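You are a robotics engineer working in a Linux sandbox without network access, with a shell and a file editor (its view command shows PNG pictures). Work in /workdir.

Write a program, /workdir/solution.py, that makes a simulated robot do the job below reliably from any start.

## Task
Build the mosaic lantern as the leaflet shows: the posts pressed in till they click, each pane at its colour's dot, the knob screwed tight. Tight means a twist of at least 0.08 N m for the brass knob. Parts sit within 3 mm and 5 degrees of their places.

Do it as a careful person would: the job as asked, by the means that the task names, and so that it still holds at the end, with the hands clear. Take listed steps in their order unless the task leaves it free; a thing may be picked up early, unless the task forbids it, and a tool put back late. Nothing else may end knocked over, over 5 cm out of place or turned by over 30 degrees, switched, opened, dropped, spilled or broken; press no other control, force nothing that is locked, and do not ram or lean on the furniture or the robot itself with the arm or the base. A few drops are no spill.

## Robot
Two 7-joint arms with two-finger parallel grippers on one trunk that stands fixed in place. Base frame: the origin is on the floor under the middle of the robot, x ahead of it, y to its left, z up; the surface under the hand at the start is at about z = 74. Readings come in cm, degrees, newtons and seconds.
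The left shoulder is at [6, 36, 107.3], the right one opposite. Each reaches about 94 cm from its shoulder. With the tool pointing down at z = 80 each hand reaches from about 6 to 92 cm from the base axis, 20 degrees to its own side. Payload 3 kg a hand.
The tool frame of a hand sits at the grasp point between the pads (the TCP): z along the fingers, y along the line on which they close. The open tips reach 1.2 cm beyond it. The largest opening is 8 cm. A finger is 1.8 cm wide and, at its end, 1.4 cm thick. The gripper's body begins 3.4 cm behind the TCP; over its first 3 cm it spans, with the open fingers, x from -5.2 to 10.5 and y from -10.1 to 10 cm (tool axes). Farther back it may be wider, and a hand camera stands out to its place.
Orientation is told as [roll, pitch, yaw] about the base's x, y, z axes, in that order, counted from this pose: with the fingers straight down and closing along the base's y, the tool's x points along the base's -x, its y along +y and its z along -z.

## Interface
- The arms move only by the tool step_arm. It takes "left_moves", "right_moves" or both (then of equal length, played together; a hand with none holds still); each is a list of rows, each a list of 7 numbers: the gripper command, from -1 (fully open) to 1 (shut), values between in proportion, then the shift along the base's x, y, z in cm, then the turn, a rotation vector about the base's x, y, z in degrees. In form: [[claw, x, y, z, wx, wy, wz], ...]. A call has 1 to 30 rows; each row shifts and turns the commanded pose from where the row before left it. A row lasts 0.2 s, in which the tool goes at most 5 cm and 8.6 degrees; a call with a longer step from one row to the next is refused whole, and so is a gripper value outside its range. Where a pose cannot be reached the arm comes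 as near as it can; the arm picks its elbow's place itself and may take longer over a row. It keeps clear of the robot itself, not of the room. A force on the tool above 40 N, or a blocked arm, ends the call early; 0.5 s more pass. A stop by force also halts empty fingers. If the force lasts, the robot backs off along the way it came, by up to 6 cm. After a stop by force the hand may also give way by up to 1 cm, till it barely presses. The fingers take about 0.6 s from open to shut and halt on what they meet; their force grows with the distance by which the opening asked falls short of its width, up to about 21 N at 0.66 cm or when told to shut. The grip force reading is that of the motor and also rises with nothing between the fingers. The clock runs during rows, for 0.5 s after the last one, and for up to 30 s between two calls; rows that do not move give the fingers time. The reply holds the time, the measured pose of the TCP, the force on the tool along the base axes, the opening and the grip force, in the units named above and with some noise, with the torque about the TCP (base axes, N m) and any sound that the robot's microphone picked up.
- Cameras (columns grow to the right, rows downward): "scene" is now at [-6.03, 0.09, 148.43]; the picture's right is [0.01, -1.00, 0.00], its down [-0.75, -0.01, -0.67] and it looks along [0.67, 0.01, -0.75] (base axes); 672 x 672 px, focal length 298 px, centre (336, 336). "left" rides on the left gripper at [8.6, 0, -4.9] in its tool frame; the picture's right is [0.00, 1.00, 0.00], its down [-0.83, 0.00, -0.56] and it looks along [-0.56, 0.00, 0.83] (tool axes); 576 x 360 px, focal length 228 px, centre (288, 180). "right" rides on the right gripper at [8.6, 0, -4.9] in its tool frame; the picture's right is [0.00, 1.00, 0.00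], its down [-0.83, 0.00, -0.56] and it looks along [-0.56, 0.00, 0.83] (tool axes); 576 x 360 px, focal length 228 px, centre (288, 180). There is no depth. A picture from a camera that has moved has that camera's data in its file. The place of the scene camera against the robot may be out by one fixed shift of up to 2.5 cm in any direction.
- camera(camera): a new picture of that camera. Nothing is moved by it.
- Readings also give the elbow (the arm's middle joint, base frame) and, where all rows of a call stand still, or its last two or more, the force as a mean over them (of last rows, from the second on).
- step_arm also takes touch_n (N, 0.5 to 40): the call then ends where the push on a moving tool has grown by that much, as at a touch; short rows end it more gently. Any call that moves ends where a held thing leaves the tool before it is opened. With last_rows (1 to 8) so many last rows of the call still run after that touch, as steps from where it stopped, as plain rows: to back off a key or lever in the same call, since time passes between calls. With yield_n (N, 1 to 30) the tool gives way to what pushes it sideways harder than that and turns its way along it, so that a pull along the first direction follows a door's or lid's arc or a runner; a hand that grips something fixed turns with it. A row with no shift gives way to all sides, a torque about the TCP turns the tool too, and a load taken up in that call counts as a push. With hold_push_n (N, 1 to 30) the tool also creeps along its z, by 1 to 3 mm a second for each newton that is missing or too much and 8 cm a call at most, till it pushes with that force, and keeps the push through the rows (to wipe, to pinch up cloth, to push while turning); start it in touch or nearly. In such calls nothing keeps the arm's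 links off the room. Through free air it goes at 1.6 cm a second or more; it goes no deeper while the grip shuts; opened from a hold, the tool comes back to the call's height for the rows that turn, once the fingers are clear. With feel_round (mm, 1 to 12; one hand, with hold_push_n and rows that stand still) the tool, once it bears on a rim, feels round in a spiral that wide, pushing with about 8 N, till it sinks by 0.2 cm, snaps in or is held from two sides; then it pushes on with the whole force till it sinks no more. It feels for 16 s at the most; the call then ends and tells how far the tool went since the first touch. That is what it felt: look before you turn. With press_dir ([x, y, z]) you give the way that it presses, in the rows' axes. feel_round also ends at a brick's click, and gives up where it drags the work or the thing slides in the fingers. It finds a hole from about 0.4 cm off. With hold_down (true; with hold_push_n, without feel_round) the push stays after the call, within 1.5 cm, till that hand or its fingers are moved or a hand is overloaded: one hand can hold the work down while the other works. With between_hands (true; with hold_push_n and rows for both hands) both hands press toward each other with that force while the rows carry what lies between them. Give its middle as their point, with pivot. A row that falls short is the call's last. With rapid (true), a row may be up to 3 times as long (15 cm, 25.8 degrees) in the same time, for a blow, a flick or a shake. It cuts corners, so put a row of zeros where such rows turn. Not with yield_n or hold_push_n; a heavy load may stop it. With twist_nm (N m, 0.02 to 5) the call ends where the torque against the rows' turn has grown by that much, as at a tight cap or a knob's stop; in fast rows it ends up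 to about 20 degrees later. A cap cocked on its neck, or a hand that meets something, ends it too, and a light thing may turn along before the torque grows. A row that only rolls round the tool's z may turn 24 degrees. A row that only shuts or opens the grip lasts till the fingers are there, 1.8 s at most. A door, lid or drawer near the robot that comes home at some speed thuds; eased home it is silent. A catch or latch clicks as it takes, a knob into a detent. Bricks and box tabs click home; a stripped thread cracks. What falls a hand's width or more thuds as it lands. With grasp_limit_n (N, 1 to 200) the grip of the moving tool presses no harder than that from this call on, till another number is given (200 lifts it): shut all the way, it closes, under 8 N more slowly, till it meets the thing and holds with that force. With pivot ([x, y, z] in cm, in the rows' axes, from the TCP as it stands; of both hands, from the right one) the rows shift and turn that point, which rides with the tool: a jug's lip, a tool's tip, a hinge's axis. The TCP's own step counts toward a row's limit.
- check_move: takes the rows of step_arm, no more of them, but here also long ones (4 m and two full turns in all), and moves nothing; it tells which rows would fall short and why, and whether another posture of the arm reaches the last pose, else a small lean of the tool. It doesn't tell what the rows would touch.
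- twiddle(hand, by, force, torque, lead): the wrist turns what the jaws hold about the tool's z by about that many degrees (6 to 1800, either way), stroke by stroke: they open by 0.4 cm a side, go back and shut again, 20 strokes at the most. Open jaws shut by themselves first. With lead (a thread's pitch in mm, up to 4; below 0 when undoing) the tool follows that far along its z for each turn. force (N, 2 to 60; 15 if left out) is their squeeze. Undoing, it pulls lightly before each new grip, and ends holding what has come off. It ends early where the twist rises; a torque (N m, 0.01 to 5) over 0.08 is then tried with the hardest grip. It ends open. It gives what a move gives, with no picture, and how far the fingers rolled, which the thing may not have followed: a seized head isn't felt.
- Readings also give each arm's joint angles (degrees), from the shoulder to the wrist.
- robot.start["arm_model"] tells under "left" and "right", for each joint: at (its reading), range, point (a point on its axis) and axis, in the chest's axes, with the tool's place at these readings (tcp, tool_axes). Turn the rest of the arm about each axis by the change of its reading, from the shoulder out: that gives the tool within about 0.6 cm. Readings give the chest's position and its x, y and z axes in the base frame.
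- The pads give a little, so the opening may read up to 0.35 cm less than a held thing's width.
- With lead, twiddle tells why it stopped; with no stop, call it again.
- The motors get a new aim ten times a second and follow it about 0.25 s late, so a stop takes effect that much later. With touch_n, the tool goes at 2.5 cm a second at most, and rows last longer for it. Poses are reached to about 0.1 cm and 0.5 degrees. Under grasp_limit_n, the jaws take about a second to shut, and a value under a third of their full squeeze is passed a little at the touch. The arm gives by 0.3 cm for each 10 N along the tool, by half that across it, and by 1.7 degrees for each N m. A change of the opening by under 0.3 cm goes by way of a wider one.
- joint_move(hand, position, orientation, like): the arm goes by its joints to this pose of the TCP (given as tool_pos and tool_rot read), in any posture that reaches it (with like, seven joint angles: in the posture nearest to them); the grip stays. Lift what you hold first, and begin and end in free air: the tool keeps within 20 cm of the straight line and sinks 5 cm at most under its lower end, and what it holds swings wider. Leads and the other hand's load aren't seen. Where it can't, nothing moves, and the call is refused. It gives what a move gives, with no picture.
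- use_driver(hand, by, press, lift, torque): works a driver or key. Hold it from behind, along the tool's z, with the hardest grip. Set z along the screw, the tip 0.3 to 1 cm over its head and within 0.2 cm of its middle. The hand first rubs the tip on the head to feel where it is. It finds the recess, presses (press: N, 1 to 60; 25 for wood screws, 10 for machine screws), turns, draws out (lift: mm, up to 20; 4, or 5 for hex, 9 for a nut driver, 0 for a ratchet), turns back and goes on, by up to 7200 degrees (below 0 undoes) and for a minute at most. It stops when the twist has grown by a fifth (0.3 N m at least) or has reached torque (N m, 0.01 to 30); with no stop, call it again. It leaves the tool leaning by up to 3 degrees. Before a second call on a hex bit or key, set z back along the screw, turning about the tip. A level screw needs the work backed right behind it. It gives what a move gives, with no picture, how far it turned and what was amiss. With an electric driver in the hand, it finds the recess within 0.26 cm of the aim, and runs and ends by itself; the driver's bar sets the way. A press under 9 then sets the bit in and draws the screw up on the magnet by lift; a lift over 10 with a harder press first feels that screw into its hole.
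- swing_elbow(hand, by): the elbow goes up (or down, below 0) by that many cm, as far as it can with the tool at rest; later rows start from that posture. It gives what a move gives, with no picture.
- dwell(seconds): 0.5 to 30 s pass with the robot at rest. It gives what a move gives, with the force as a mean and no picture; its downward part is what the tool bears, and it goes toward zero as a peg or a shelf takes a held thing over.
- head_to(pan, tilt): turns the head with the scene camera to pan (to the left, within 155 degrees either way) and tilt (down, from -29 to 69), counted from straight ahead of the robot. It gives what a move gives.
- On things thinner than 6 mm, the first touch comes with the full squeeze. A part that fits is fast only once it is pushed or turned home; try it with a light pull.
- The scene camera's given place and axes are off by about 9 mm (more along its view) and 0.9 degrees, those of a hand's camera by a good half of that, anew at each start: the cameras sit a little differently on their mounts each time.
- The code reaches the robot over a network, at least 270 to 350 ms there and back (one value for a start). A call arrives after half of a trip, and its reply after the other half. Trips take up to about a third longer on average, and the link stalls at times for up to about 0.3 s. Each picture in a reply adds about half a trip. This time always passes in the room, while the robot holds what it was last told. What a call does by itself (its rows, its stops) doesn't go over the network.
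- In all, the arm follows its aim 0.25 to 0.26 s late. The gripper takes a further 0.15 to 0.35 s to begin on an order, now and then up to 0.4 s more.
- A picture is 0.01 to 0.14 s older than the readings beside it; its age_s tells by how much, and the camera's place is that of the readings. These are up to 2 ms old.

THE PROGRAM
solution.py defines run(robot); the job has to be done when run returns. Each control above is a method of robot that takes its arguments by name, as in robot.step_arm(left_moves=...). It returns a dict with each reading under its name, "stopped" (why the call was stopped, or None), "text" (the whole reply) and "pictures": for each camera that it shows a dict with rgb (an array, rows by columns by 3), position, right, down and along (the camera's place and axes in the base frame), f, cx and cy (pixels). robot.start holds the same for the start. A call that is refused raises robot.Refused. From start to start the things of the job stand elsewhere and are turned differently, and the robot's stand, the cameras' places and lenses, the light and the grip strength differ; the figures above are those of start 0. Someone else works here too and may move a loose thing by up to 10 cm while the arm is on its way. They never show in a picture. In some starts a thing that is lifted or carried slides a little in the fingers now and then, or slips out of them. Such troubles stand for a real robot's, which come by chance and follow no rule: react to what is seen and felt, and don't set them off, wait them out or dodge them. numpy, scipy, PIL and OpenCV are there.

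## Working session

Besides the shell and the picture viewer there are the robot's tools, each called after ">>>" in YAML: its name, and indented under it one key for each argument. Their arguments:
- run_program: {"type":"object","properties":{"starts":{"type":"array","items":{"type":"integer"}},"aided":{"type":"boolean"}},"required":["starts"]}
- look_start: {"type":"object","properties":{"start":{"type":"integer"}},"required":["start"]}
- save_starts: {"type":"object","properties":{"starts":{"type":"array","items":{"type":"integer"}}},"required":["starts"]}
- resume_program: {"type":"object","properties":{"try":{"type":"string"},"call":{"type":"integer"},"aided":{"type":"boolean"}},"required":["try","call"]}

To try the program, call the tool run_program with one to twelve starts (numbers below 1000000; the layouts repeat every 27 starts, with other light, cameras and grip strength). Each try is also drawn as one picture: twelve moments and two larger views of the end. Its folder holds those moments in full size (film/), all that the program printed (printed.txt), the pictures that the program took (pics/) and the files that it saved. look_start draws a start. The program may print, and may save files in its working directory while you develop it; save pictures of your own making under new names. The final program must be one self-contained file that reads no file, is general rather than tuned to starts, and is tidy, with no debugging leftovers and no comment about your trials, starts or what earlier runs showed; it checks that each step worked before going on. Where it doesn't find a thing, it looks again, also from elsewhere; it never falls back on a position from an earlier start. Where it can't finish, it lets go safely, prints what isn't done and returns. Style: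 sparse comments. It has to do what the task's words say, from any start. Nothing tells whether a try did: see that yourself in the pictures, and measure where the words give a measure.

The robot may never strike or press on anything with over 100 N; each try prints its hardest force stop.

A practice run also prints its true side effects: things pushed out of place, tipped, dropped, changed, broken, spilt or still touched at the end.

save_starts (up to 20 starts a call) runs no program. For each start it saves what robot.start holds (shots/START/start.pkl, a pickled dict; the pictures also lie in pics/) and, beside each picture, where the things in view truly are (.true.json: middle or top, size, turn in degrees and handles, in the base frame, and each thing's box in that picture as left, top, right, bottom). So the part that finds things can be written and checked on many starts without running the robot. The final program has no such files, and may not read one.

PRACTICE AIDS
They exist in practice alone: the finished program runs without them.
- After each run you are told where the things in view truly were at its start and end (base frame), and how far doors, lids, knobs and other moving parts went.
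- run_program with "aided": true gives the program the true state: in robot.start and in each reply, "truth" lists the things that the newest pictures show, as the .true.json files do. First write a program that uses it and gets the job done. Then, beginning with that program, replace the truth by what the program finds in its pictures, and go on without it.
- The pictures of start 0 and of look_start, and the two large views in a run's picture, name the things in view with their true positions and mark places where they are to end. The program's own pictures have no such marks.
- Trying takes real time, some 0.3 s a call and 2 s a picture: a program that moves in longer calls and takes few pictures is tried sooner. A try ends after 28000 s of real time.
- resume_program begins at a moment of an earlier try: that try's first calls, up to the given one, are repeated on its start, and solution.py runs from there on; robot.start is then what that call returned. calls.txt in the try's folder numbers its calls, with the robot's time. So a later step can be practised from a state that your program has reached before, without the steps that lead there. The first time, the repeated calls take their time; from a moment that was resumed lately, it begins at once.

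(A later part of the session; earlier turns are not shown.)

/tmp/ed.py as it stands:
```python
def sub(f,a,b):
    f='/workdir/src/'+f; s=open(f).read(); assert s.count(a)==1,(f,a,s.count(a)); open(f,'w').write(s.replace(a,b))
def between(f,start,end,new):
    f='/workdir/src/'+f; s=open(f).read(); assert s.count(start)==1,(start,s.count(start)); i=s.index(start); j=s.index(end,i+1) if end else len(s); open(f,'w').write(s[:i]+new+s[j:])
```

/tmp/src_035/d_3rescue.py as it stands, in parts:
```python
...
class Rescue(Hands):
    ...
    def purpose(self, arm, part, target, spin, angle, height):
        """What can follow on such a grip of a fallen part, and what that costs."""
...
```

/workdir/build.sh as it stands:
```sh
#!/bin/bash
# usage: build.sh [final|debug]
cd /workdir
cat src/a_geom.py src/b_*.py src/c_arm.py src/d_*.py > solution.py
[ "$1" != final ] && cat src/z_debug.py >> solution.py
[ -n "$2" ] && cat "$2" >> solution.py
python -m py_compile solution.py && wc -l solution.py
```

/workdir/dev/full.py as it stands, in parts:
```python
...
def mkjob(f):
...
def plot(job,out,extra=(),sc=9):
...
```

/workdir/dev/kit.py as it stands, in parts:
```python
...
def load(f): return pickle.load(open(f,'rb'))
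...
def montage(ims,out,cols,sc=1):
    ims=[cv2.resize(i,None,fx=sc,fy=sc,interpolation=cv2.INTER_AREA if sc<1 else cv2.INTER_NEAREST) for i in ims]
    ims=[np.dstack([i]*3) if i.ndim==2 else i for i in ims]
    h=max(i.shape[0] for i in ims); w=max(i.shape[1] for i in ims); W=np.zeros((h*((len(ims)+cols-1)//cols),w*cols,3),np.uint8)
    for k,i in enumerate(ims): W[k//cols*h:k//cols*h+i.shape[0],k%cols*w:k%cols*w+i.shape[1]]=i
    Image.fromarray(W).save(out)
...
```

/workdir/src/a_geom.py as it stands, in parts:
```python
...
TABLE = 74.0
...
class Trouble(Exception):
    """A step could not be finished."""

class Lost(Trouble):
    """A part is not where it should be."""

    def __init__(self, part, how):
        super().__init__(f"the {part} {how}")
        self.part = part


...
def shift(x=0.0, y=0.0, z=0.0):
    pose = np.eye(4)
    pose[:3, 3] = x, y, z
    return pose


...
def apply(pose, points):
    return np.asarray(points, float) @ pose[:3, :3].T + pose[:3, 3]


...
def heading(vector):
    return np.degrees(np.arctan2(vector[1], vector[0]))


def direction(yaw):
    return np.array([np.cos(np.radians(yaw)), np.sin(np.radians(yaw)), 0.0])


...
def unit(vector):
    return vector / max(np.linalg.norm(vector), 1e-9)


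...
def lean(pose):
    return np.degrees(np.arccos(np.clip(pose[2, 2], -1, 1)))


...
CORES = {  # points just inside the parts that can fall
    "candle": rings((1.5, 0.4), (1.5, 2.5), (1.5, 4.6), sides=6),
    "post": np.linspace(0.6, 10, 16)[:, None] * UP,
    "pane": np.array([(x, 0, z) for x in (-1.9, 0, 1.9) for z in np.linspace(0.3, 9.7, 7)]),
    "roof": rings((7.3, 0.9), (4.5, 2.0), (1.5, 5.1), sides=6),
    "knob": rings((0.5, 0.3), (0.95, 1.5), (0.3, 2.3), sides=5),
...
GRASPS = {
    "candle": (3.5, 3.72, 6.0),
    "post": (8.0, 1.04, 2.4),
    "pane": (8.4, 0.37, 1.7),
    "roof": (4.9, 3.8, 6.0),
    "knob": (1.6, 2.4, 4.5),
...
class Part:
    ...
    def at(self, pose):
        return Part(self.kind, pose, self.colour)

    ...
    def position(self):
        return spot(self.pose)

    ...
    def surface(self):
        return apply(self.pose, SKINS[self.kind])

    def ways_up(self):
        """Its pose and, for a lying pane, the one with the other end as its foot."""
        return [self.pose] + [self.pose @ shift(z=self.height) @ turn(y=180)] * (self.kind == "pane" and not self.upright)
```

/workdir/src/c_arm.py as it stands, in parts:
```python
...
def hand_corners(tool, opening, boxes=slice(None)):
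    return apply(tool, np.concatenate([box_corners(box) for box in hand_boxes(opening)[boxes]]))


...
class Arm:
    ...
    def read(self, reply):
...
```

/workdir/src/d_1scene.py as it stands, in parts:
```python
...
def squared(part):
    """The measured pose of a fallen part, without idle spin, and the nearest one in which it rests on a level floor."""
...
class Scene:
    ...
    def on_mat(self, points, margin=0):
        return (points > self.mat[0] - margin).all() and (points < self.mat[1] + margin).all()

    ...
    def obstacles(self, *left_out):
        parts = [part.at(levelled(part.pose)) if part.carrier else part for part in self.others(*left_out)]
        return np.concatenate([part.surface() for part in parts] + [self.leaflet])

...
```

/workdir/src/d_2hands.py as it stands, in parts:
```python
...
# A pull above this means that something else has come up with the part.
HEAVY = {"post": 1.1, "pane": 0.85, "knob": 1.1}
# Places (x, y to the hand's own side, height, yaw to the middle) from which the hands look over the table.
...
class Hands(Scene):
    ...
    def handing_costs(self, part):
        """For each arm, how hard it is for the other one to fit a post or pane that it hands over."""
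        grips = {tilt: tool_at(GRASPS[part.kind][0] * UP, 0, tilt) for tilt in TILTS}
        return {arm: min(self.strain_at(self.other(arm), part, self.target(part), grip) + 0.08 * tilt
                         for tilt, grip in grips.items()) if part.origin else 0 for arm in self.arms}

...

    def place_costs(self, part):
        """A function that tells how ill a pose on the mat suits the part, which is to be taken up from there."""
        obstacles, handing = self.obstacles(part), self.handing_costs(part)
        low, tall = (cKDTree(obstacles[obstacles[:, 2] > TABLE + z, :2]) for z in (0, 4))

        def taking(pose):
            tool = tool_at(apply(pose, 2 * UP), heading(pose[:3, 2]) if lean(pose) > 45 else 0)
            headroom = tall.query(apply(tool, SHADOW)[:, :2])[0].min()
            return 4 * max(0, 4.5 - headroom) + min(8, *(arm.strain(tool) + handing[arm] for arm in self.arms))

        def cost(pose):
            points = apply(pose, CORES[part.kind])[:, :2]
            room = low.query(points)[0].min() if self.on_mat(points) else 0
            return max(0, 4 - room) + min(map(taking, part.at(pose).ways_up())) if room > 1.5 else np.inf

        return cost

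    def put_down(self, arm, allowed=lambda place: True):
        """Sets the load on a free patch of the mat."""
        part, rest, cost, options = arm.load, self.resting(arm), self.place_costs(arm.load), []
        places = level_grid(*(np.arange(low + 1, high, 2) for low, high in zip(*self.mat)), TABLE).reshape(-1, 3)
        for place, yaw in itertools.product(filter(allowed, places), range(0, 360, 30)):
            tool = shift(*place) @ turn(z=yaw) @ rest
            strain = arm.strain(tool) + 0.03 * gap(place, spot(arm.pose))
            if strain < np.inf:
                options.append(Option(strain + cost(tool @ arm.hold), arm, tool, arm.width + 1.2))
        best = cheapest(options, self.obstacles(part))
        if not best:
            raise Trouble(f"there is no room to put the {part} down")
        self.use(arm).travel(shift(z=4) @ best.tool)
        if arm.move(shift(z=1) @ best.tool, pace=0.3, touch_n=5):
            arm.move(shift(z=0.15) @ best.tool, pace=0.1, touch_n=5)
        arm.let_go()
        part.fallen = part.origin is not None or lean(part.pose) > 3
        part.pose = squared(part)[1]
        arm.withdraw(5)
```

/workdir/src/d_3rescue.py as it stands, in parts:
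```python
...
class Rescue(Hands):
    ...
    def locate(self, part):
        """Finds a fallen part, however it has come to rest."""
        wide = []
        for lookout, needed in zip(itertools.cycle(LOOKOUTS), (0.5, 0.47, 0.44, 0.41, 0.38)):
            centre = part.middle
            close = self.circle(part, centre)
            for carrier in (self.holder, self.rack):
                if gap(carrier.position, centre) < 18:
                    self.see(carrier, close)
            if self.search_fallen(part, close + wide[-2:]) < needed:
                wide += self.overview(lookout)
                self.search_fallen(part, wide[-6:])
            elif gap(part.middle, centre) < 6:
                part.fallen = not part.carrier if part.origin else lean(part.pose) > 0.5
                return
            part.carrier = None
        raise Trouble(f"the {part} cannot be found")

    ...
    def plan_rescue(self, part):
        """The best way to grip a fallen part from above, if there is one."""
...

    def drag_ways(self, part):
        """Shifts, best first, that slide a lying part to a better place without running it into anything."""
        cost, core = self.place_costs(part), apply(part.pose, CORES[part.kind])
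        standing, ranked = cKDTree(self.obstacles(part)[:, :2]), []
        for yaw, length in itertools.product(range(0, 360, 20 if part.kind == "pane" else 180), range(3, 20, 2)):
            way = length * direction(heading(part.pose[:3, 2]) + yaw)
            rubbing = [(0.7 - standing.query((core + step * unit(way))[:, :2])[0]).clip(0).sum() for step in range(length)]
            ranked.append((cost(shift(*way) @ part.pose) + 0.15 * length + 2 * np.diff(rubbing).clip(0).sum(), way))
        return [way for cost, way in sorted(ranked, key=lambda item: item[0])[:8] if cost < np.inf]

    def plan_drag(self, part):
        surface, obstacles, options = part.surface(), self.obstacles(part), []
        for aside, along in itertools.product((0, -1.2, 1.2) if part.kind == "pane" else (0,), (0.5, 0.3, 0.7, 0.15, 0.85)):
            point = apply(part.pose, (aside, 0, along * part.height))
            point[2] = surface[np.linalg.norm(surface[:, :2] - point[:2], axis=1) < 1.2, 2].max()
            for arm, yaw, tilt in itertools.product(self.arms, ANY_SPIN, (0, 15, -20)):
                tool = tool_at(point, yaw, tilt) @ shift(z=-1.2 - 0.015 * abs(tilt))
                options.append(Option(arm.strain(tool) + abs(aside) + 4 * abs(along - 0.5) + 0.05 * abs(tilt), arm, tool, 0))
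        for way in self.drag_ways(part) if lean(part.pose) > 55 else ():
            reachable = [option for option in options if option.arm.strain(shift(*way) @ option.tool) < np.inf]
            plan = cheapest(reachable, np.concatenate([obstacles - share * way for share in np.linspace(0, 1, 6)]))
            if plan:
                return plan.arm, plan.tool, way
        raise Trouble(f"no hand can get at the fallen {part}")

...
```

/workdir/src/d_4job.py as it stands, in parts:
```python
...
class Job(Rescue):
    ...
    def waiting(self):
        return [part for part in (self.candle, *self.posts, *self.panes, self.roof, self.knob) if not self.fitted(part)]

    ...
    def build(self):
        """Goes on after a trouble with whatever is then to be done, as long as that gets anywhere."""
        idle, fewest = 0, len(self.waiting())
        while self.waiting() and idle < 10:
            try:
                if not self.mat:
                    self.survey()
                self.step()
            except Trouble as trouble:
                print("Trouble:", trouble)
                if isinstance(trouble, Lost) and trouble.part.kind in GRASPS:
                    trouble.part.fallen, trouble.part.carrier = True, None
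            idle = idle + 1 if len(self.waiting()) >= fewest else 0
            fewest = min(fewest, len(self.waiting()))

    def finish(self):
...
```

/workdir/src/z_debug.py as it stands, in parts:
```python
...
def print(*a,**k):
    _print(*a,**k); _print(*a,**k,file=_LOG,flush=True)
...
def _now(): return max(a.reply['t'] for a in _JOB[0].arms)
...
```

View /tmp/a.png

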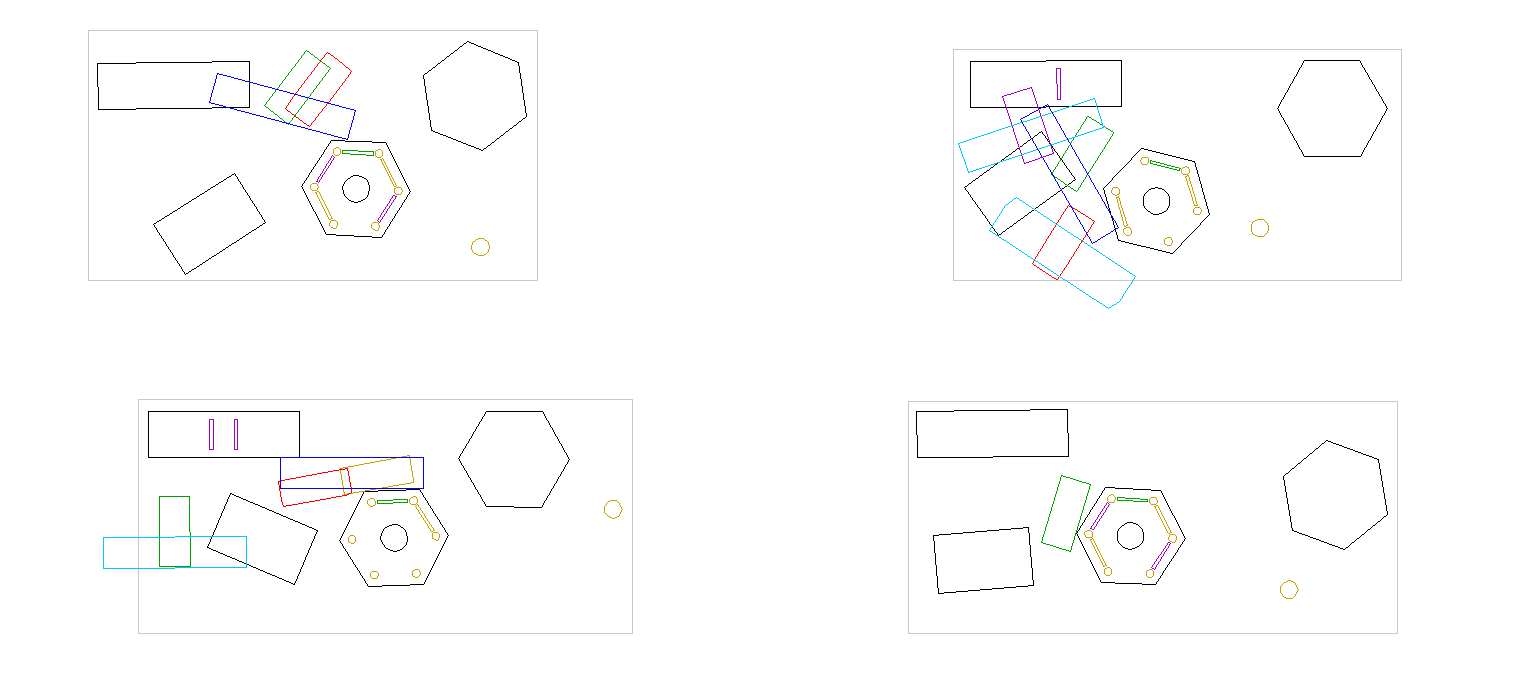

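```bash
cd /workdir; cat > /tmp/t.py <<'E'
exec(open('/workdir/dev/full.py').read())
for f in ('035_start25/v143','035_start28/v154','035_start29/v113'):
    job=mkjob(f'runs/{f}_circle.pkl'); ex=[]
    for p in job.panes+job.posts:
        if not p.carrier and not job.plan_rescue(p):
            c=job.place_costs(p); q=p.pose; print(f,c(q),lean(q),job.handing_costs(p).values())
            for way in job.drag_ways(p):
                p.pose=shift(*way)@q; pl=job.plan_rescue(p); print('   ',way.round(1),round(c(p.pose),1),pl and (round(pl.cost,1),pl.arm.hand,pl.purpose[0])); p.pose=q
E
python /tmp/t.py
```

```text
035_start25/v143 10.521445381413233 90.0 dict_values([np.float64(0.1456310525663523), np.float64(0.23670190234600785)])
    [-0.4 -3.   0. ] 8.0 None
    [ 2.7 -4.2  0. ] 8 None
    [-1.4 -2.7  0. ] 8.4 None
    [-2.2 -2.   0. ] 8.6 None
    [-10.2  16.    0. ] 2.0 (np.float64(5.9), 'left', 'hand over')
    [ 2.9 -0.9  0. ] 9.2 None
    [3.  0.1 0. ] 9.6 None
    [-0.7 -5.   0. ] 9.6 None
035_start28/v154 inf 90.18576128857308 dict_values([np.float64(0.01006970151348664), np.float64(0.4203028208543311)])
    [-1.6  8.9  0. ] 2.6 None
    [2.5 4.3 0. ] 8.1 None
    [0.8 4.9 0. ] 10.0 None
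    [ 6.9 -5.7  0. ] 10.3 None
    [ 8.5 -3.   0. ] 11.5 None
    [8.4 3.1 0. ] 11.7 None
    [3.8 3.2 0. ] 13.0 None
    [ 5.4 -4.5  0. ] 13.0 None
035_start29/v113 inf 90.0 dict_values([np.float64(0.14790257740927643), np.float64(0.23648533339411854)])
    [10.4 -7.7  0. ] 16.9 None
    [  9.4 -14.2   0. ] 13.0 None
    [ 10.5 -15.9   0. ] 15.9 None
```

```bash
cd /workdir; cat > /tmp/e.py <<'E'
exec(open('/workdir/dev/ed.py').read())
sub('d_2hands.py','min(8, *(arm.strain','min(12, *(arm.strain')
sub('d_2hands.py','''            room = low.query(points)[0].min() if self.on_mat(points) else 0
            return max(0, 4 - room) + min(map(taking, part.at(pose).ways_up())) if room > 1.5 else np.inf
''','''            room = low.query(points)[0].min() if self.on_mat(points, 2) else 0
            if room < least_room:
                return np.inf
            return max(0, 4 - room) + 4 * (not self.on_mat(points)) + min(map(taking, part.at(pose).ways_up()))
''')
sub('d_2hands.py','def place_costs(self, part):','def place_costs(self, part, least_room):')
sub('d_2hands.py','self.place_costs(arm.load), []','self.place_costs(arm.load, 1.5), []')
between('d_3rescue.py','    def drag_ways(self','    def plan_drag','''    def drag_ways(self, part):
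        """Shifts, best first, that slide a lying part to where it can be gripped, without running it into anything."""
        pose, flat = part.pose, part.at(squared(part)[1])
        flat.pose = shift(z=TABLE - flat.lowest) @ flat.pose
        cost, core, ranked = self.place_costs(part, 0.5), apply(pose, CORES[part.kind]), []
        standing = cKDTree(self.obstacles(part)[:, :2])
        for yaw, length in itertools.product(range(0, 360, 10 if part.kind == "pane" else 180), range(3, 24, 2)):
            way = length * direction(heading(pose[:3, 2]) + yaw)
            rubbing = [(0.6 - standing.query((core + step * unit(way))[:, :2])[0]).clip(0).sum() for step in range(length + 1)]
            ranked.append((cost(shift(*way) @ flat.pose) + 0.15 * length + 4 * np.diff(rubbing).clip(0).sum(), way))
        checked = []
        for rank, way in sorted(ranked, key=lambda item: item[0])[:12]:
            part.pose = shift(*way) @ flat.pose
            if rank < np.inf:
                checked.append((rank + 15 * (not self.plan_rescue(part)), way))
        part.pose = pose
        return [way for _, way in sorted(checked, key=lambda item: item[0])]

''')
E
python /tmp/e.py; cat > /tmp/t.py <<'E'
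exec(open('/workdir/dev/full.py').read())
ims=[]
for f in ('035_start25/v143','035_start27/v082','035_start28/v154','035_start29/v113'):
    job=mkjob(f'runs/{f}_circle.pkl'); ex=[]
    for p in job.panes+job.posts:
        if not p.carrier:
            t=time.time(); pl=job.plan_rescue(p)
            if not pl:
                t=time.time()
                try:
                    arm,tool,way=job.plan_drag(p); q=p.pose; p.pose=shift(*way)@squared(p)[1]; p.pose=shift(z=74-p.lowest)@p.pose; pl=job.plan_rescue(p); print(f,'   drag',arm.hand,way.round(1),round(time.time()-t,1),pl and (round(pl.cost,1),pl.arm.hand,pl.purpose[0]))
                    ex+=[(p.surface(),(255,0,0)),(hand_corners(tool,0,slice(4,5)),(0,0,255))]; p.pose=q
                except Trouble as e: print('  ',e)
                if pl: ex+=[(hand_corners(pl.tool,0,slice(4,5)),(0,200,255))]
    ims.append(plot(job,None,ex,6))
montage(ims,'/tmp/a.png',2)
E
python /tmp/t.py
```

```text
035_start25/v143    drag left [-6.1  6.6  0. ] 2.2 (np.float64(4.9), 'left', 'hand over')
035_start27/v082    drag left [-12.7   2.8   0. ] 8.9 (np.float64(4.8), 'left', 'hand over')
035_start28/v154    drag left [-0.1  7.   0. ] 7.5 (np.float64(7.0), 'left', 'hand over')
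035_start29/v113    drag left [-10.9   1.3   0. ] 11.0 (np.float64(4.9), 'left', 'hand over')
```

View /tmp/a.png

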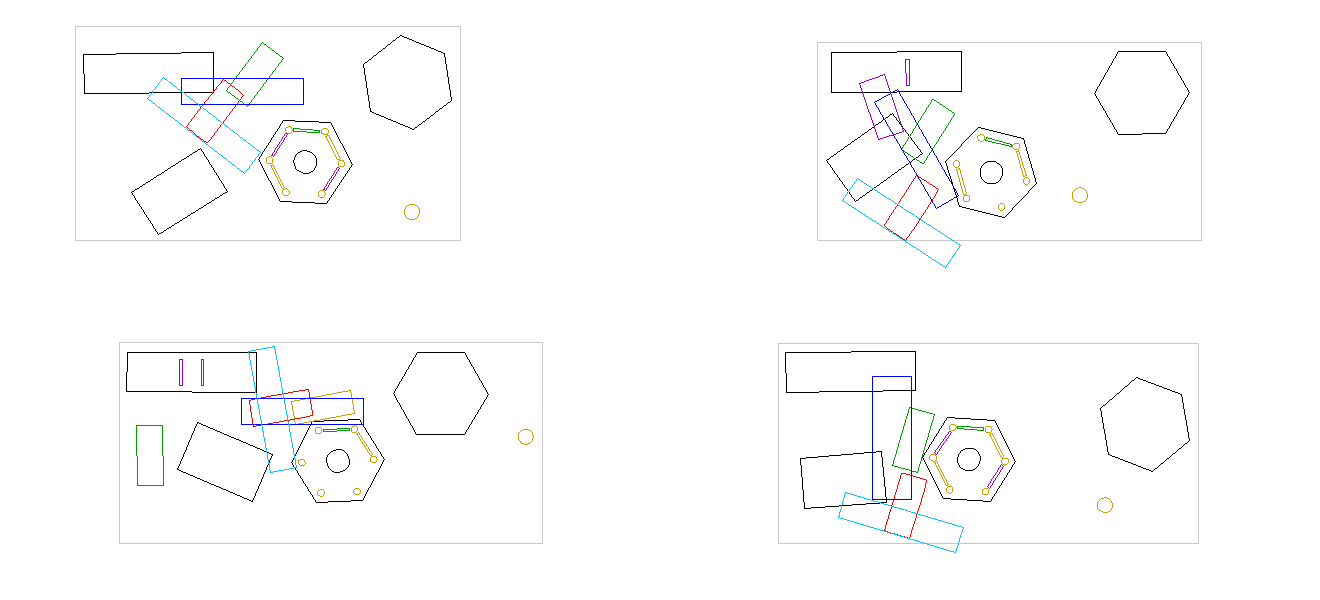

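```bash
cd /workdir; cat > dev/res.py <<'E'
# res.py vfile [test.py] : solution = debug build + saved state + test (default: finish the job); prints the call number
exec(open('/workdir/dev/full.py').read())
import base64,subprocess
f=sys.argv[1]; job=mkjob(f); d=load(f); d.pop('png'); d.pop('truth')
d.update(mat=job.mat,leaflet=job.leaflet.astype(np.float16),origins=[p.origin and (job.parts.index(p.origin[0]),p.origin[1]) for p in job.parts])
s=f'''
_STATE=_pk.loads(__import__('base64').b64decode({base64.b64encode(pickle.dumps(d))!r}))
def restore(robot):
    job=Job(robot); job.colours=_STATE['colours']; job.mat=_STATE['mat']; job.leaflet=_STATE['leaflet'].astype(float)
    for a in job.arms: a.lens.offset,a.lens.grey=_STATE['lenses'][a.hand]; a.opening=a.width; a.posture=_POSTURE[a.hand]
    for p,(k,c,pose,car),o in zip(job.parts,_STATE['parts'],_STATE['origins']):
        p.colour,p.pose,p.carrier,p.origin=c,pose,job.parts[car] if car is not None else None,o and (job.parts[o[0]],o[1])
        p.fallen=not p.carrier and k in GRASPS and bool(o or p.position[2]>TABLE+.3 or lean(pose)>1)
    if _STATE['load'] is not None:
        a=job.left if _STATE['hand']=='left' else job.right; a.load=job.parts[_STATE['load']]; a.hold=_STATE['hold']; a.gripped=a.width; a.opening=0; a.load.fallen=False
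    return job
_POSTURE=dict(left=[5.4, 7.7, 4.7, 117.4, -0.8, 54.8, 10.5],right=[6.9, -2.7, 4.8, 121.5, 0.3, 61.3, 11.5])
def run(robot):
    job=restore(robot); job.build(); job.finish(); print(_now(),[str(p) for p in job.waiting()])
'''+(open(sys.argv[2]).read() if sys.argv[2:] else '')
open('/tmp/extra.py','w').write(s); subprocess.run(['./build.sh','debug','/tmp/extra.py'])
n=int(os.path.basename(f)[1:4]); print([l for l in open(os.path.dirname(f)+'/calls.txt') if 'camera' in l][n-1])
E
grep -n "located\|Trouble\|PIC.*circle" runs/035_start29/log.txt | tail -60 | grep -B1 -A1 located | head -30; head -3 runs/035_start29/calls.txt
```

```text
419:   PIC 64 circle
423:   located 700.5 green pane [71.9 16.3 74.2] lean 90 in None
445:   PIC 65 circle
--
451:   PIC 68 circle
453:   located 774.1 green pane [ 63.7 -12.1  74.2] lean 90 in None
527:Trouble: the green pane slipped out of the fingers
--
535:   PIC 79 circle
539:   located 922.5 green pane [71.7 12.8 74.2] lean 90 in None
571:   PIC 83 circle
--
577:   PIC 86 circle
581:   located 994.2 green pane [71.7 12.8 74.2] lean 90 in None
619:   PIC 90 circle
--
625:   PIC 93 circle
629:   located 1070.4 green pane [71.7 12.8 74.2] lean 90 in None
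632:Trouble: no hand can get at the fallen green pane
--
641:   PIC 97 circle
645:   located 1097.4 green pane [71.7 12.8 74.2] lean 90 in None
648:Trouble: no hand can get at the fallen green pane
--
657:   PIC 101 circle
661:   located 1124.5 green pane [71.7 12.8 74.2] lean 90 in None
664:Trouble: no hand can get at the fallen green pane
--
673:   PIC 105 circle
677:   located 1151.6 green pane [71.6 12.8 74.2] lean 90 in None
1 1.5 s step_arm
2 1.8 s camera
3 3.8 s step_arm
```

```bash
cd /workdir; python dev/res.py runs/035_start29/v093_circle.pkl
```

```text
1856 solution.py
488 1070.7 s camera
```

>>> resume_program:
  try: "035_start29"
  call: 488
  aided: true

```text
start 29: the program ran to its end; ended at 2888 s after 727 calls; force stops 0; side effects: wl knob on the floor; picture: runs/036_start29/film.png
truly, at the start (base frame, cm): lantern base middle [75.9, 0.8, 74.9], turned -91.0 degrees; pillar candle middle [58.8, -12.2, 77.3], turned 75.0 degrees; lantern roof middle [74.3, -25.9, 77.2], turned -50.0 degrees; yellow mosaic pane middle [82.9, 28.4, 79.4], turned 0.0 degrees; green mosaic pane middle [82.9, 32.0, 79.4], turned 0.0 degrees; purple mosaic pane middle [82.9, 24.8, 79.4], turned 0.0 degrees; yellow mosaic pane middle [82.9, 17.6, 79.4], turned 0.0 degrees; green mosaic pane middle [82.9, 14.0, 79.4], turned 0.0 degrees; purple mosaic pane middle [82.9, 21.2, 79.4], turned 0.0 degrees; brass knob middle [60.7, -19.2, 75.3], turned 28.0 degrees; brass post middle [62.2, 29.2, 79.8], turned -83.0 degrees; brass post middle [62.8, 24.3, 79.8], turned -83.0 degrees; brass post middle [63.4, 19.3, 79.8], turned -83.0 degrees; brass post middle [67.1, 29.9, 79.8], turned -83.0 degrees; brass post middle [67.8, 24.9, 79.8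], turned -83.0 degrees; brass post middle [68.4, 20.0, 79.8], turned -83.0 degrees
truly, at the end (base frame, cm): lantern base middle [68.4, 3.4, 74.9], turned -93.0 degrees; lantern roof middle [68.4, 3.3, 87.4], turned -33.0 degrees; yellow mosaic pane middle [70.7, -1.2, 79.6], turned 27.0 degrees; purple mosaic pane middle [71.2, 7.9, 79.6], turned -33.0 degrees; yellow mosaic pane middle [66.0, 8.1, 79.6], turned 27.0 degrees; green mosaic pane middle [63.2, 3.7, 79.6], turned -93.0 degrees; purple mosaic pane middle [65.6, -1.0, 79.6], turned -33.0 degrees; brass knob middle [23.4, -15.5, 1.3], turned 87.0 degrees; brass post middle [73.4, 0.2, 79.9], turned -78.0 degrees; brass post middle [73.7, 6.2, 79.9], turned 71.0 degrees; brass post middle [68.1, -2.6, 79.9], turned -108.0 degrees; brass post middle [68.7, 9.4, 79.9], turned -78.0 degrees; brass post middle [63.1, 0.7, 79.9], turned -108.0 degrees; brass post middle [63.4, 6.7, 79.9], turned -92.0 degrees; lithium cell middle [68.9, -43.2, 75.9], turned -90.0 degrees; lithium cell middle [68.9, -47.4, 75.9], turned 90.0 degrees
   located 1091.1 green pane [71.7 12.8 74.2] lean 90 in None
   plan green pane None
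   dragged 1126.7 green pane [-10.93   1.22   0.  ]
   located 1146.7 green pane [61.2 14.2 74.2] lean 90 in None
   plan green pane 4.9 left hand over slant 0 at [0.  1.1 2. ]
   shown 1192.3 green pane q0.82 [ 2.18 -0.02  1.03] ERR [-0.16  0.02 -0.13] tilt 1.1/179
!!STOP 1307.7 travel<views_from<set_on_stud<fit_knob stopped in row 16 (right hand): the held thing left the tool; the commanded pose is now the measured one
Trouble: the knob slipped out of the fingers
Trouble: the knob cannot be found
Trouble: the knob cannot be found
Trouble: the knob cannot be found
Trouble: the knob cannot be found
Trouble: the knob cannot be found
Trouble: the knob cannot be found
Trouble: the knob cannot be found
Trouble: the knob cannot be found
Trouble: the knob cannot be found
2887.8 ['knob']
```

```bash
cd /workdir; n=$(grep -n "dragged" runs/036_start29/log.txt | cut -d: -f1); sed -n "$((n-7)),$((n))p" runs/036_start29/log.txt | cut -c1-200; echo; n=$(grep -n "shown" runs/036_start29/log.txt | cut -d: -f1); sed -n "$n,+78p" runs/036_start29/log.txt | grep -v "settle<" | cut -c1-170
```

```text
   plan green pane 14.9 left put down slant 0 at [0.  1.1 3.5]
1109.9 l get_clear<drag<rescue p[73.42, 14.72, 97.74] r[-0.3, -0.1, -134.4] F[0.6, -0.4, 0.5] M T[-0.07, 0.0, 0.01] w7.95 j4 84.7 j7 -114.6 
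1113.5 l travel<drag<rescue p[72.12, 14.52, 81.13] r[0.4, -15.0, -90.1] F[0.2, 0.2, -0.3] M[0.33, 0.09, -0.35] T[-0.01, 0.03, 0.01] w0.01 j4 95.0 j7 -88.0 
1117.5 l drag<rescue p[71.97, 14.05, 75.97] r[-0.2, -14.9, -90.0] F[-0.9, -0.1, -0.3] M[0.2, -0.13, 0.13] T[0.02, -0.01, 0.0] w0.01 j4 92.2 j7 -88.5 
1120.0 l drag<rescue p[72.0, 14.05, 75.82] r[0.0, -14.9, -90.1] F[1.1, -0.6, 3.5] M[0.3, 0.23, 3.09] T[0.03, -0.02, 0.0] w0.01 j4 92.2 j7 -88.6 
1125.0 l drag<rescue p[60.94, 15.19, 75.81] r[-0.1, -14.9, -90.1] F[-0.7, 1.0, 5.1] M[-1.21, -0.14, 4.39] T[0.03, -0.01, -0.02] w0.01 j4 118.9 j7 -92.0 
1126.7 l drag<rescue p[60.97, 15.24, 78.66] r[-0.2, -14.9, -90.0] F[-0.3, -0.2, -0.5] M T[0.0, 0.03, 0.04] w0.01 j4 120.3 j7 -90.9 
   dragged 1126.7 green pane [-10.93   1.22   0.  ]

   shown 1192.3 green pane q0.82 [ 2.18 -0.02  1.03] ERR [-0.16  0.02 -0.13] tilt 1.1/179
1195.2 l hand_over<rescue p[60.0, 5.89, 101.22] r[-126.7, -89.1, 26.8] F[-0.8, -0.7, 0.2] M[0.14, 0.05, -0.27] T[0.05, -0.03, -0.02] w4.29 j4 113.0 j7 -139.1 
1200.1 r hand_over<rescue p[59.91, 4.86, 114.53] r[0.0, -0.1, -9.3] F[0.8, -0.1, 1.1] M T[0.03, 0.01, 0.02] w1.69 j4 77.3 j7 44.3 
1201.3 r close_in<hand_over<rescue p[59.84, 4.85, 110.94] r[0.0, 0.0, -9.2] F[-0.6, -0.5, 0.1] M T[-0.01, 0.04, -0.02] w1.69 j4 82.7 j7 44.2 
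1203.8 r close_in<hand_over<rescue p[59.75, 4.8, 107.33] r[0.0, -0.1, -9.7] F[1.0, -0.3, 0.0] M T[-0.01, 0.0, -0.02] w1.69 j4 87.3 j7 44.6 
1205.0 r jaws<grip<hand_over<rescue p[59.74, 4.79, 107.33] r[-0.2, -0.1, -9.8] F[0.0, -1.0, -0.6] M[-0.24, -0.2, 0.31] T[-0.12, 0.0, -0.08] w0.36 j4 87.2 j7 44.8 
1206.4 l jaws<let_go<hand_over<rescue p[60.0, 5.89, 101.23] r[-119.7, -89.2, 19.4] F[-1.0, -0.2, 0.8] M[0.06, 0.05, -0.15] T[-0.02, 0.01, 0.02] w6.31 j4 112.7 j7 -138.9 
1209.2 l withdraw<hand_over<rescue p[62.49, 19.72, 101.12] r[-117.8, -89.2, 17.5] F[-0.2, 0.7, 0.1] M T[-0.03, 0.0, 0.01] w6.31 j4 108.0 j7 -138.2 
1212.5 l travel<withdraw<hand_over<rescue p[55.42, 30.89, 103.89] r[0.4, -0.4, -100.1] F[-0.4, -0.5, -0.2] M T[-0.02, 0.0, -0.01] w6.31 j4 131.5 j7 -94.6 
1216.4 l travel<withdraw<hand_over<rescue p[47.84, 41.89, 104.07] r[0.0, 0.1, -0.2] F[0.5, 1.0, -0.3] M[-0.59, 0.18, 0.08] T[0.02, -0.02, 0.01] w6.31 j4 144.2 j7 -8.8 
1217.5 l withdraw<hand_over<rescue p[47.99, 41.99, 103.94] r[0.0, 0.1, -0.3] F[0.1, 0.2, 0.1] M T[0.01, -0.03, 0.01] w6.31 j4 144.0 j7 -8.3 
1221.4 r travel<views_from<inspect<insert p[59.95, -1.97, 97.99] r[-0.1, 0.1, 86.8] F[-0.7, -0.7, -0.6] M[0.05, -0.06, -0.29] T[0.0, -0.04, -0.02] w0.36 j4 104.6 j7 -53.7
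   PIC 12 inspect
   held 1221.4 green pane True q0.90 [-0.16 -0.03  0.  ] ERR [-0.09  0.05 -0.18] tilt 0.2/180
   dots 1221.4 True [68.398  3.478 74.   ] -2.87 ERR [-0.08 -0.01  0.  ] tilt 0.0/0
1224.1 r enter<insert<fit_pane p[63.18, 3.64, 94.24] r[-0.1, -0.1, 86.8] F[0.5, 0.0, -0.4] M T[-0.01, -0.02, 0.0] w0.36 j4 90.4 j7 -51.5 
1229.1 r enter<insert<fit_pane p[63.28, 3.58, 84.35] r[-0.1, -0.1, 86.8] F[0.5, 0.5, -0.6] M T[0.02, -0.01, -0.01] w0.36 j4 91.7 j7 -51.2 
1240.5 r enter<insert<fit_pane p[63.26, 3.6, 82.72] r[-0.1, -0.1, 86.8] F[0.0, 0.8, -0.3] M T[-0.04, 0.01, 0.02] w0.36 j4 91.4 j7 -51.1 stopped in row 15 (right hand): TO
   enter 1240.5 green pane True [ 0.07  0.03 -0.15]
1245.9 r ease_off<fit_pane p[63.19, 3.54, 85.69] r[-0.2, -0.3, 86.8] F[0.0, 0.4, 0.3] M T[-0.01, 0.02, -0.02] w1.69 j4 92.3 j7 -51.2 
1250.0 r travel<use<straighten p[47.97, -41.92, 103.97] r[-0.2, -0.1, 0.0] F[1.1, 0.3, -0.4] M[-0.24, -0.84, -0.01] T[0.03, 0.01, 0.0] w1.69 j4 144.2 j7 -2.1 
1253.8 l see_panes<straighten p[66.84, 3.35, 93.9] r[0.0, 0.1, -0.3] F[-0.6, -0.2, -1.1] M[0.26, -0.73, 0.01] T[0.04, 0.01, 0.0] w6.31 j4 91.8 j7 33.5 
   PIC 13 straighten
   dots 1253.8 False [68.398  3.478 74.   ] -2.87 ERR [ 0.   -0.08  0.  ] tilt 0.0/0
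   see 1253.8 base True q0.71 [ 0.01 -0.02  0.  ] lean 0.0 ERR [-0.01 -0.06  0.  ] tilt 0.0/0
   tipped 1253.8 green pane True q0.81 ERR [-0.01 -0.    0.  ] tilt 0.0/180 lean 0.0
   tipped 1253.8 yellow pane True q0.41 ERR [-0.02  0.01 -0.  ] tilt 0.1/0 lean 0.1
   tipped 1253.8 purple pane True q0.84 ERR [ 0.01 -0.07 -0.  ] tilt 0.1/0 lean 0.1
   tipped 1253.8 purple pane True q0.92 ERR [-0.02  0.07  0.  ] tilt 0.0/0 lean 0.0
   tipped 1253.8 yellow pane True q0.87 ERR [-0.08 -0.06 -0.  ] tilt 0.3/0 lean 0.3
   tipped 1253.8 green pane True q0.92 ERR [ 0.01 -0.01 -0.  ] tilt 0.1/0 lean 0.1
1258.2 l travel<use<reach_for<take p[48.0, 42.2, 104.2] r[-0.1, -0.2, 0.1] F[0.5, -0.1, 0.2] M[-0.31, 0.39, 0.03] T[-0.02, -0.02, -0.02] w6.31 j4 143.9 j7 -8.0 
1260.6 r travel<reach_for<take p[74.24, -25.94, 97.37] r[0.0, 0.4, 24.7] F[0.0, -0.3, 1.3] M T[-0.03, 0.03, 0.0] w1.69 j4 90.1 j7 -19.4 
1262.8 r reach_for<take p[74.17, -25.61, 82.72] r[0.2, -0.2, 24.7] F[-0.6, -0.7, -0.2] M[0.26, 0.11, -0.32] T[-0.01, -0.01, -0.04] w6.04 j4 93.3 j7 -21.0 
   PIC 14 reach_for
   see 1262.8 roof True q0.80 [ 0.01 -0.08  0.  ] lean 0.0 ERR [ 0.03 -0.05  0.05] tilt 0.0/0
1264.7 r close_in<reach_for<take p[74.29, -25.84, 79.28] r[0.2, -0.2, 25.2] F[0.2, -0.3, -0.9] M T[0.01, 0.02, 0.0] w6.04 j4 92.0 j7 -21.9 
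1265.9 r close_in<reach_for<take p[74.2, -25.96, 79.0] r[-0.3, 0.0, 25.2] F[-0.4, -0.2, 0.1] M T[-0.01, -0.01, -0.01] w6.04 j4 92.2 j7 -21.6 
1269.1 r jaws<grip<take p[74.27, -25.82, 78.9] r[-0.3, 0.0, 25.2] F[0.6, -0.4, 0.6] M[-0.11, -0.01, 0.58] T[-0.07, -0.04, 0.03] w3.72 j4 91.9 j7 -21.4 
1270.8 r draw_out<take p[74.19, -25.97, 81.47] r[-0.3, 0.0, 25.2] F[-0.4, -0.8, -0.9] M T[0.02, 0.0, -0.03] w3.72 j4 93.0 j7 -21.3 
1275.4 r travel<views_from<inspect<insert p[69.67, 4.88, 98.14] r[-0.3, 0.1, 42.4] F[0.4, -0.6, -1.8] M[-0.2, 0.42, -1.43] T[-0.01, 0.0, -0.01] w3.72 j4 65.7 j7 -10.2 
   PIC 15 inspect
   held 1275.4 roof True q0.82 [-0.01 -0.04 -0.09] ERR [-0.   -0.09 -0.1 ] tilt 0.1/0
   see 1275.4 base True q0.37 [0.03 0.   0.  ] lean 0.0 ERR [-0.07 -0.02  0.  ] tilt 0.0/0
1278.0 r enter<insert<fit_roof p[68.64, 3.69, 93.87] r[-0.3, 0.1, 42.4] F[-1.5, 0.1, -1.9] M T[0.0, 0.05, 0.01] w3.72 j4 74.8 j7 -10.5 
1281.9 r enter<insert<fit_roof p[68.45, 3.46, 90.45] r[-0.3, 0.1, 42.4] F[0.2, -0.2, -1.2] M T[-0.02, -0.04, -0.01] w3.72 j4 76.9 j7 -10.5 
1285.7 r enter<insert<fit_roof p[68.45, 3.35, 89.04] r[-0.3, 0.1, 42.4] F[0.3, -0.7, 0.3] M T[0.05, -0.03, 0.01] w3.72 j4 77.4 j7 -10.6 stopped in row 14 (right hand): TO
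   enter 1285.7 roof True [ 0.02 -0.12 -0.1 ]
1287.1 r jaws<let_go<release<fit_roof p[68.46, 3.35, 89.04] r[-0.2, 0.1, 42.4] F[-0.4, -0.1, -0.2] M[-0.08, -0.03, -0.18] T[-0.01, 0.02, 0.01] w4.95 j4 77.4 j7 -10.6 
1289.1 r travel<views_from<fit_roof p[68.39, 3.33, 95.93] r[-0.3, 0.1, 42.4] F[-0.5, -0.5, -0.4] M[0.02, 0.18, -0.25] T[-0.01, 0.0, 0.01] w4.95 j4 75.3 j7 -10.4 
   PIC 16 fit_roof
   see 1289.1 roof True q0.84 [ 0.02 -0.1  -0.15] lean 0.1 ERR [-0.06 -0.03 -0.15] tilt 0.1/0
1292.3 r travel<reach_for<take p[60.79, -19.13, 97.51] r[0.2, -0.6, 29.7] F[-0.1, -0.1, -0.2] M T[-0.04, -0.01, -0.03] w4.95 j4 120.2 j7 -14.1 
1294.8 r reach_for<take p[60.78, -19.24, 81.87] r[-0.1, 0.2, 30.3] F[-0.2, -0.7, 0.3] M[0.26, -0.17, -0.21] T[0.0, -0.01, 0.04] w4.51 j4 121.9 j7 -16.9 
   PIC 17 reach_for
   see 1294.8 knob True q0.57 [-0.06 -0.03  0.  ] lean 0.0 ERR [0.   0.03 0.05] tilt 0.0/0
1296.4 r close_in<reach_for<take p[60.66, -19.17, 78.55] r[0.0, 0.2, 30.2] F[0.8, -0.1, -0.1] M T[0.0, 0.01, 0.0] w4.51 j4 121.1 j7 -17.2 
1298.7 r close_in<reach_for<take p[60.79, -19.24, 75.48] r[-0.1, 0.2, 29.7] F[0.0, -0.5, 0.0] M T[-0.01, 0.01, 0.0] w4.51 j4 119.5 j7 -17.2 
1300.3 r jaws<grip<take p[60.79, -19.24, 75.48] r[-0.1, 0.2, 29.7] F[-0.3, 0.4, -0.3] M[0.32, 0.03, 0.13] T[0.01, -0.01, -0.02] w2.41 j4 119.6 j7 -17.2 
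1301.9 r draw_out<take p[60.69, -19.36, 77.99] r[-0.1, 0.2, 29.7] F[-0.1, 0.4, 0.0] M T[-0.03, 0.0, 0.0] w2.4 j4 120.9 j7 -16.9 
1303.8 r weigh<draw_out<take p[60.69, -19.36, 77.99] r[-0.1, 0.2, 29.7] F[-0.1, 0.4, -0.3] M[0.02, -0.13, -0.86] T[0.0, 0.04, -0.01] w2.4 j4 120.9 j7 -16.9 
   weigh knob 0.86
1307.7 r travel<views_from<set_on_stud<fit_knob p[66.45, -1.68, 97.45] r[0.1, 0.2, 27.8] F[-0.5, 2.4, -0.6] M T[-0.18, -0.05, -0.03] w0.0 j4 89.2 j7 0.9 heard: thud, thud
1309.2 r jaws<let_go<check_load<travel p[66.48, -2.09, 97.59] r[0.0, 0.0, 27.6] F[0.8, 1.0, 0.4] M[-0.02, -0.18, 0.16] T[-0.02, 0.04, 0.0] w2.41 j4 89.5 j7 0.9 
Trouble: the knob slipped out of the fingers
1312.5 r travel<look_at<circle<locate p[64.43, -0.06, 93.0] r[0.1, 0.1, -40.6] F[-0.8, 0.3, 0.3] M[-0.12, 0.12, -0.62] T[0.0, 0.0, 0.02] w7.98 j4 93.5 j7 67.7 
   PIC 18 circle
1316.4 r travel<look_at<circle<locate p[64.14, -2.6, 93.05] r[-0.1, 0.2, 19.7] F[-0.5, -0.3, -0.7] M[0.31, 0.34, -0.52] T[-0.02, 0.03, -0.02] w7.98 j4 97.7 j7 9.5 
   PIC 19 circle
```

```bash
cd /workdir; cat > /tmp/e.py <<'E'
exec(open('/workdir/dev/ed.py').read())
sub('a_geom.py','''class Lost(Trouble):''','''class Hopeless(Trouble):
    """Trying again would not help."""


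class Lost(Trouble):''')
sub('d_3rescue.py','''        raise Trouble(f"the {part} cannot be found")''','''        raise Hopeless(f"the {part} is nowhere on the mat")''')
sub('d_3rescue.py','(0.5, 0.47, 0.44, 0.41, 0.38)','(0.5, 0.47, 0.44, 0.41, 0.38, 0.35)')
sub('d_4job.py','''                print("Trouble:", trouble)
''','''                print("Trouble:", trouble)
                if isinstance(trouble, Hopeless):
                    return
''')
sub('d_2hands.py','"knob": 1.1}','"knob": 1.4}')
E
python /tmp/e.py; ./build.sh debug
```

```text
1848 solution.py
```

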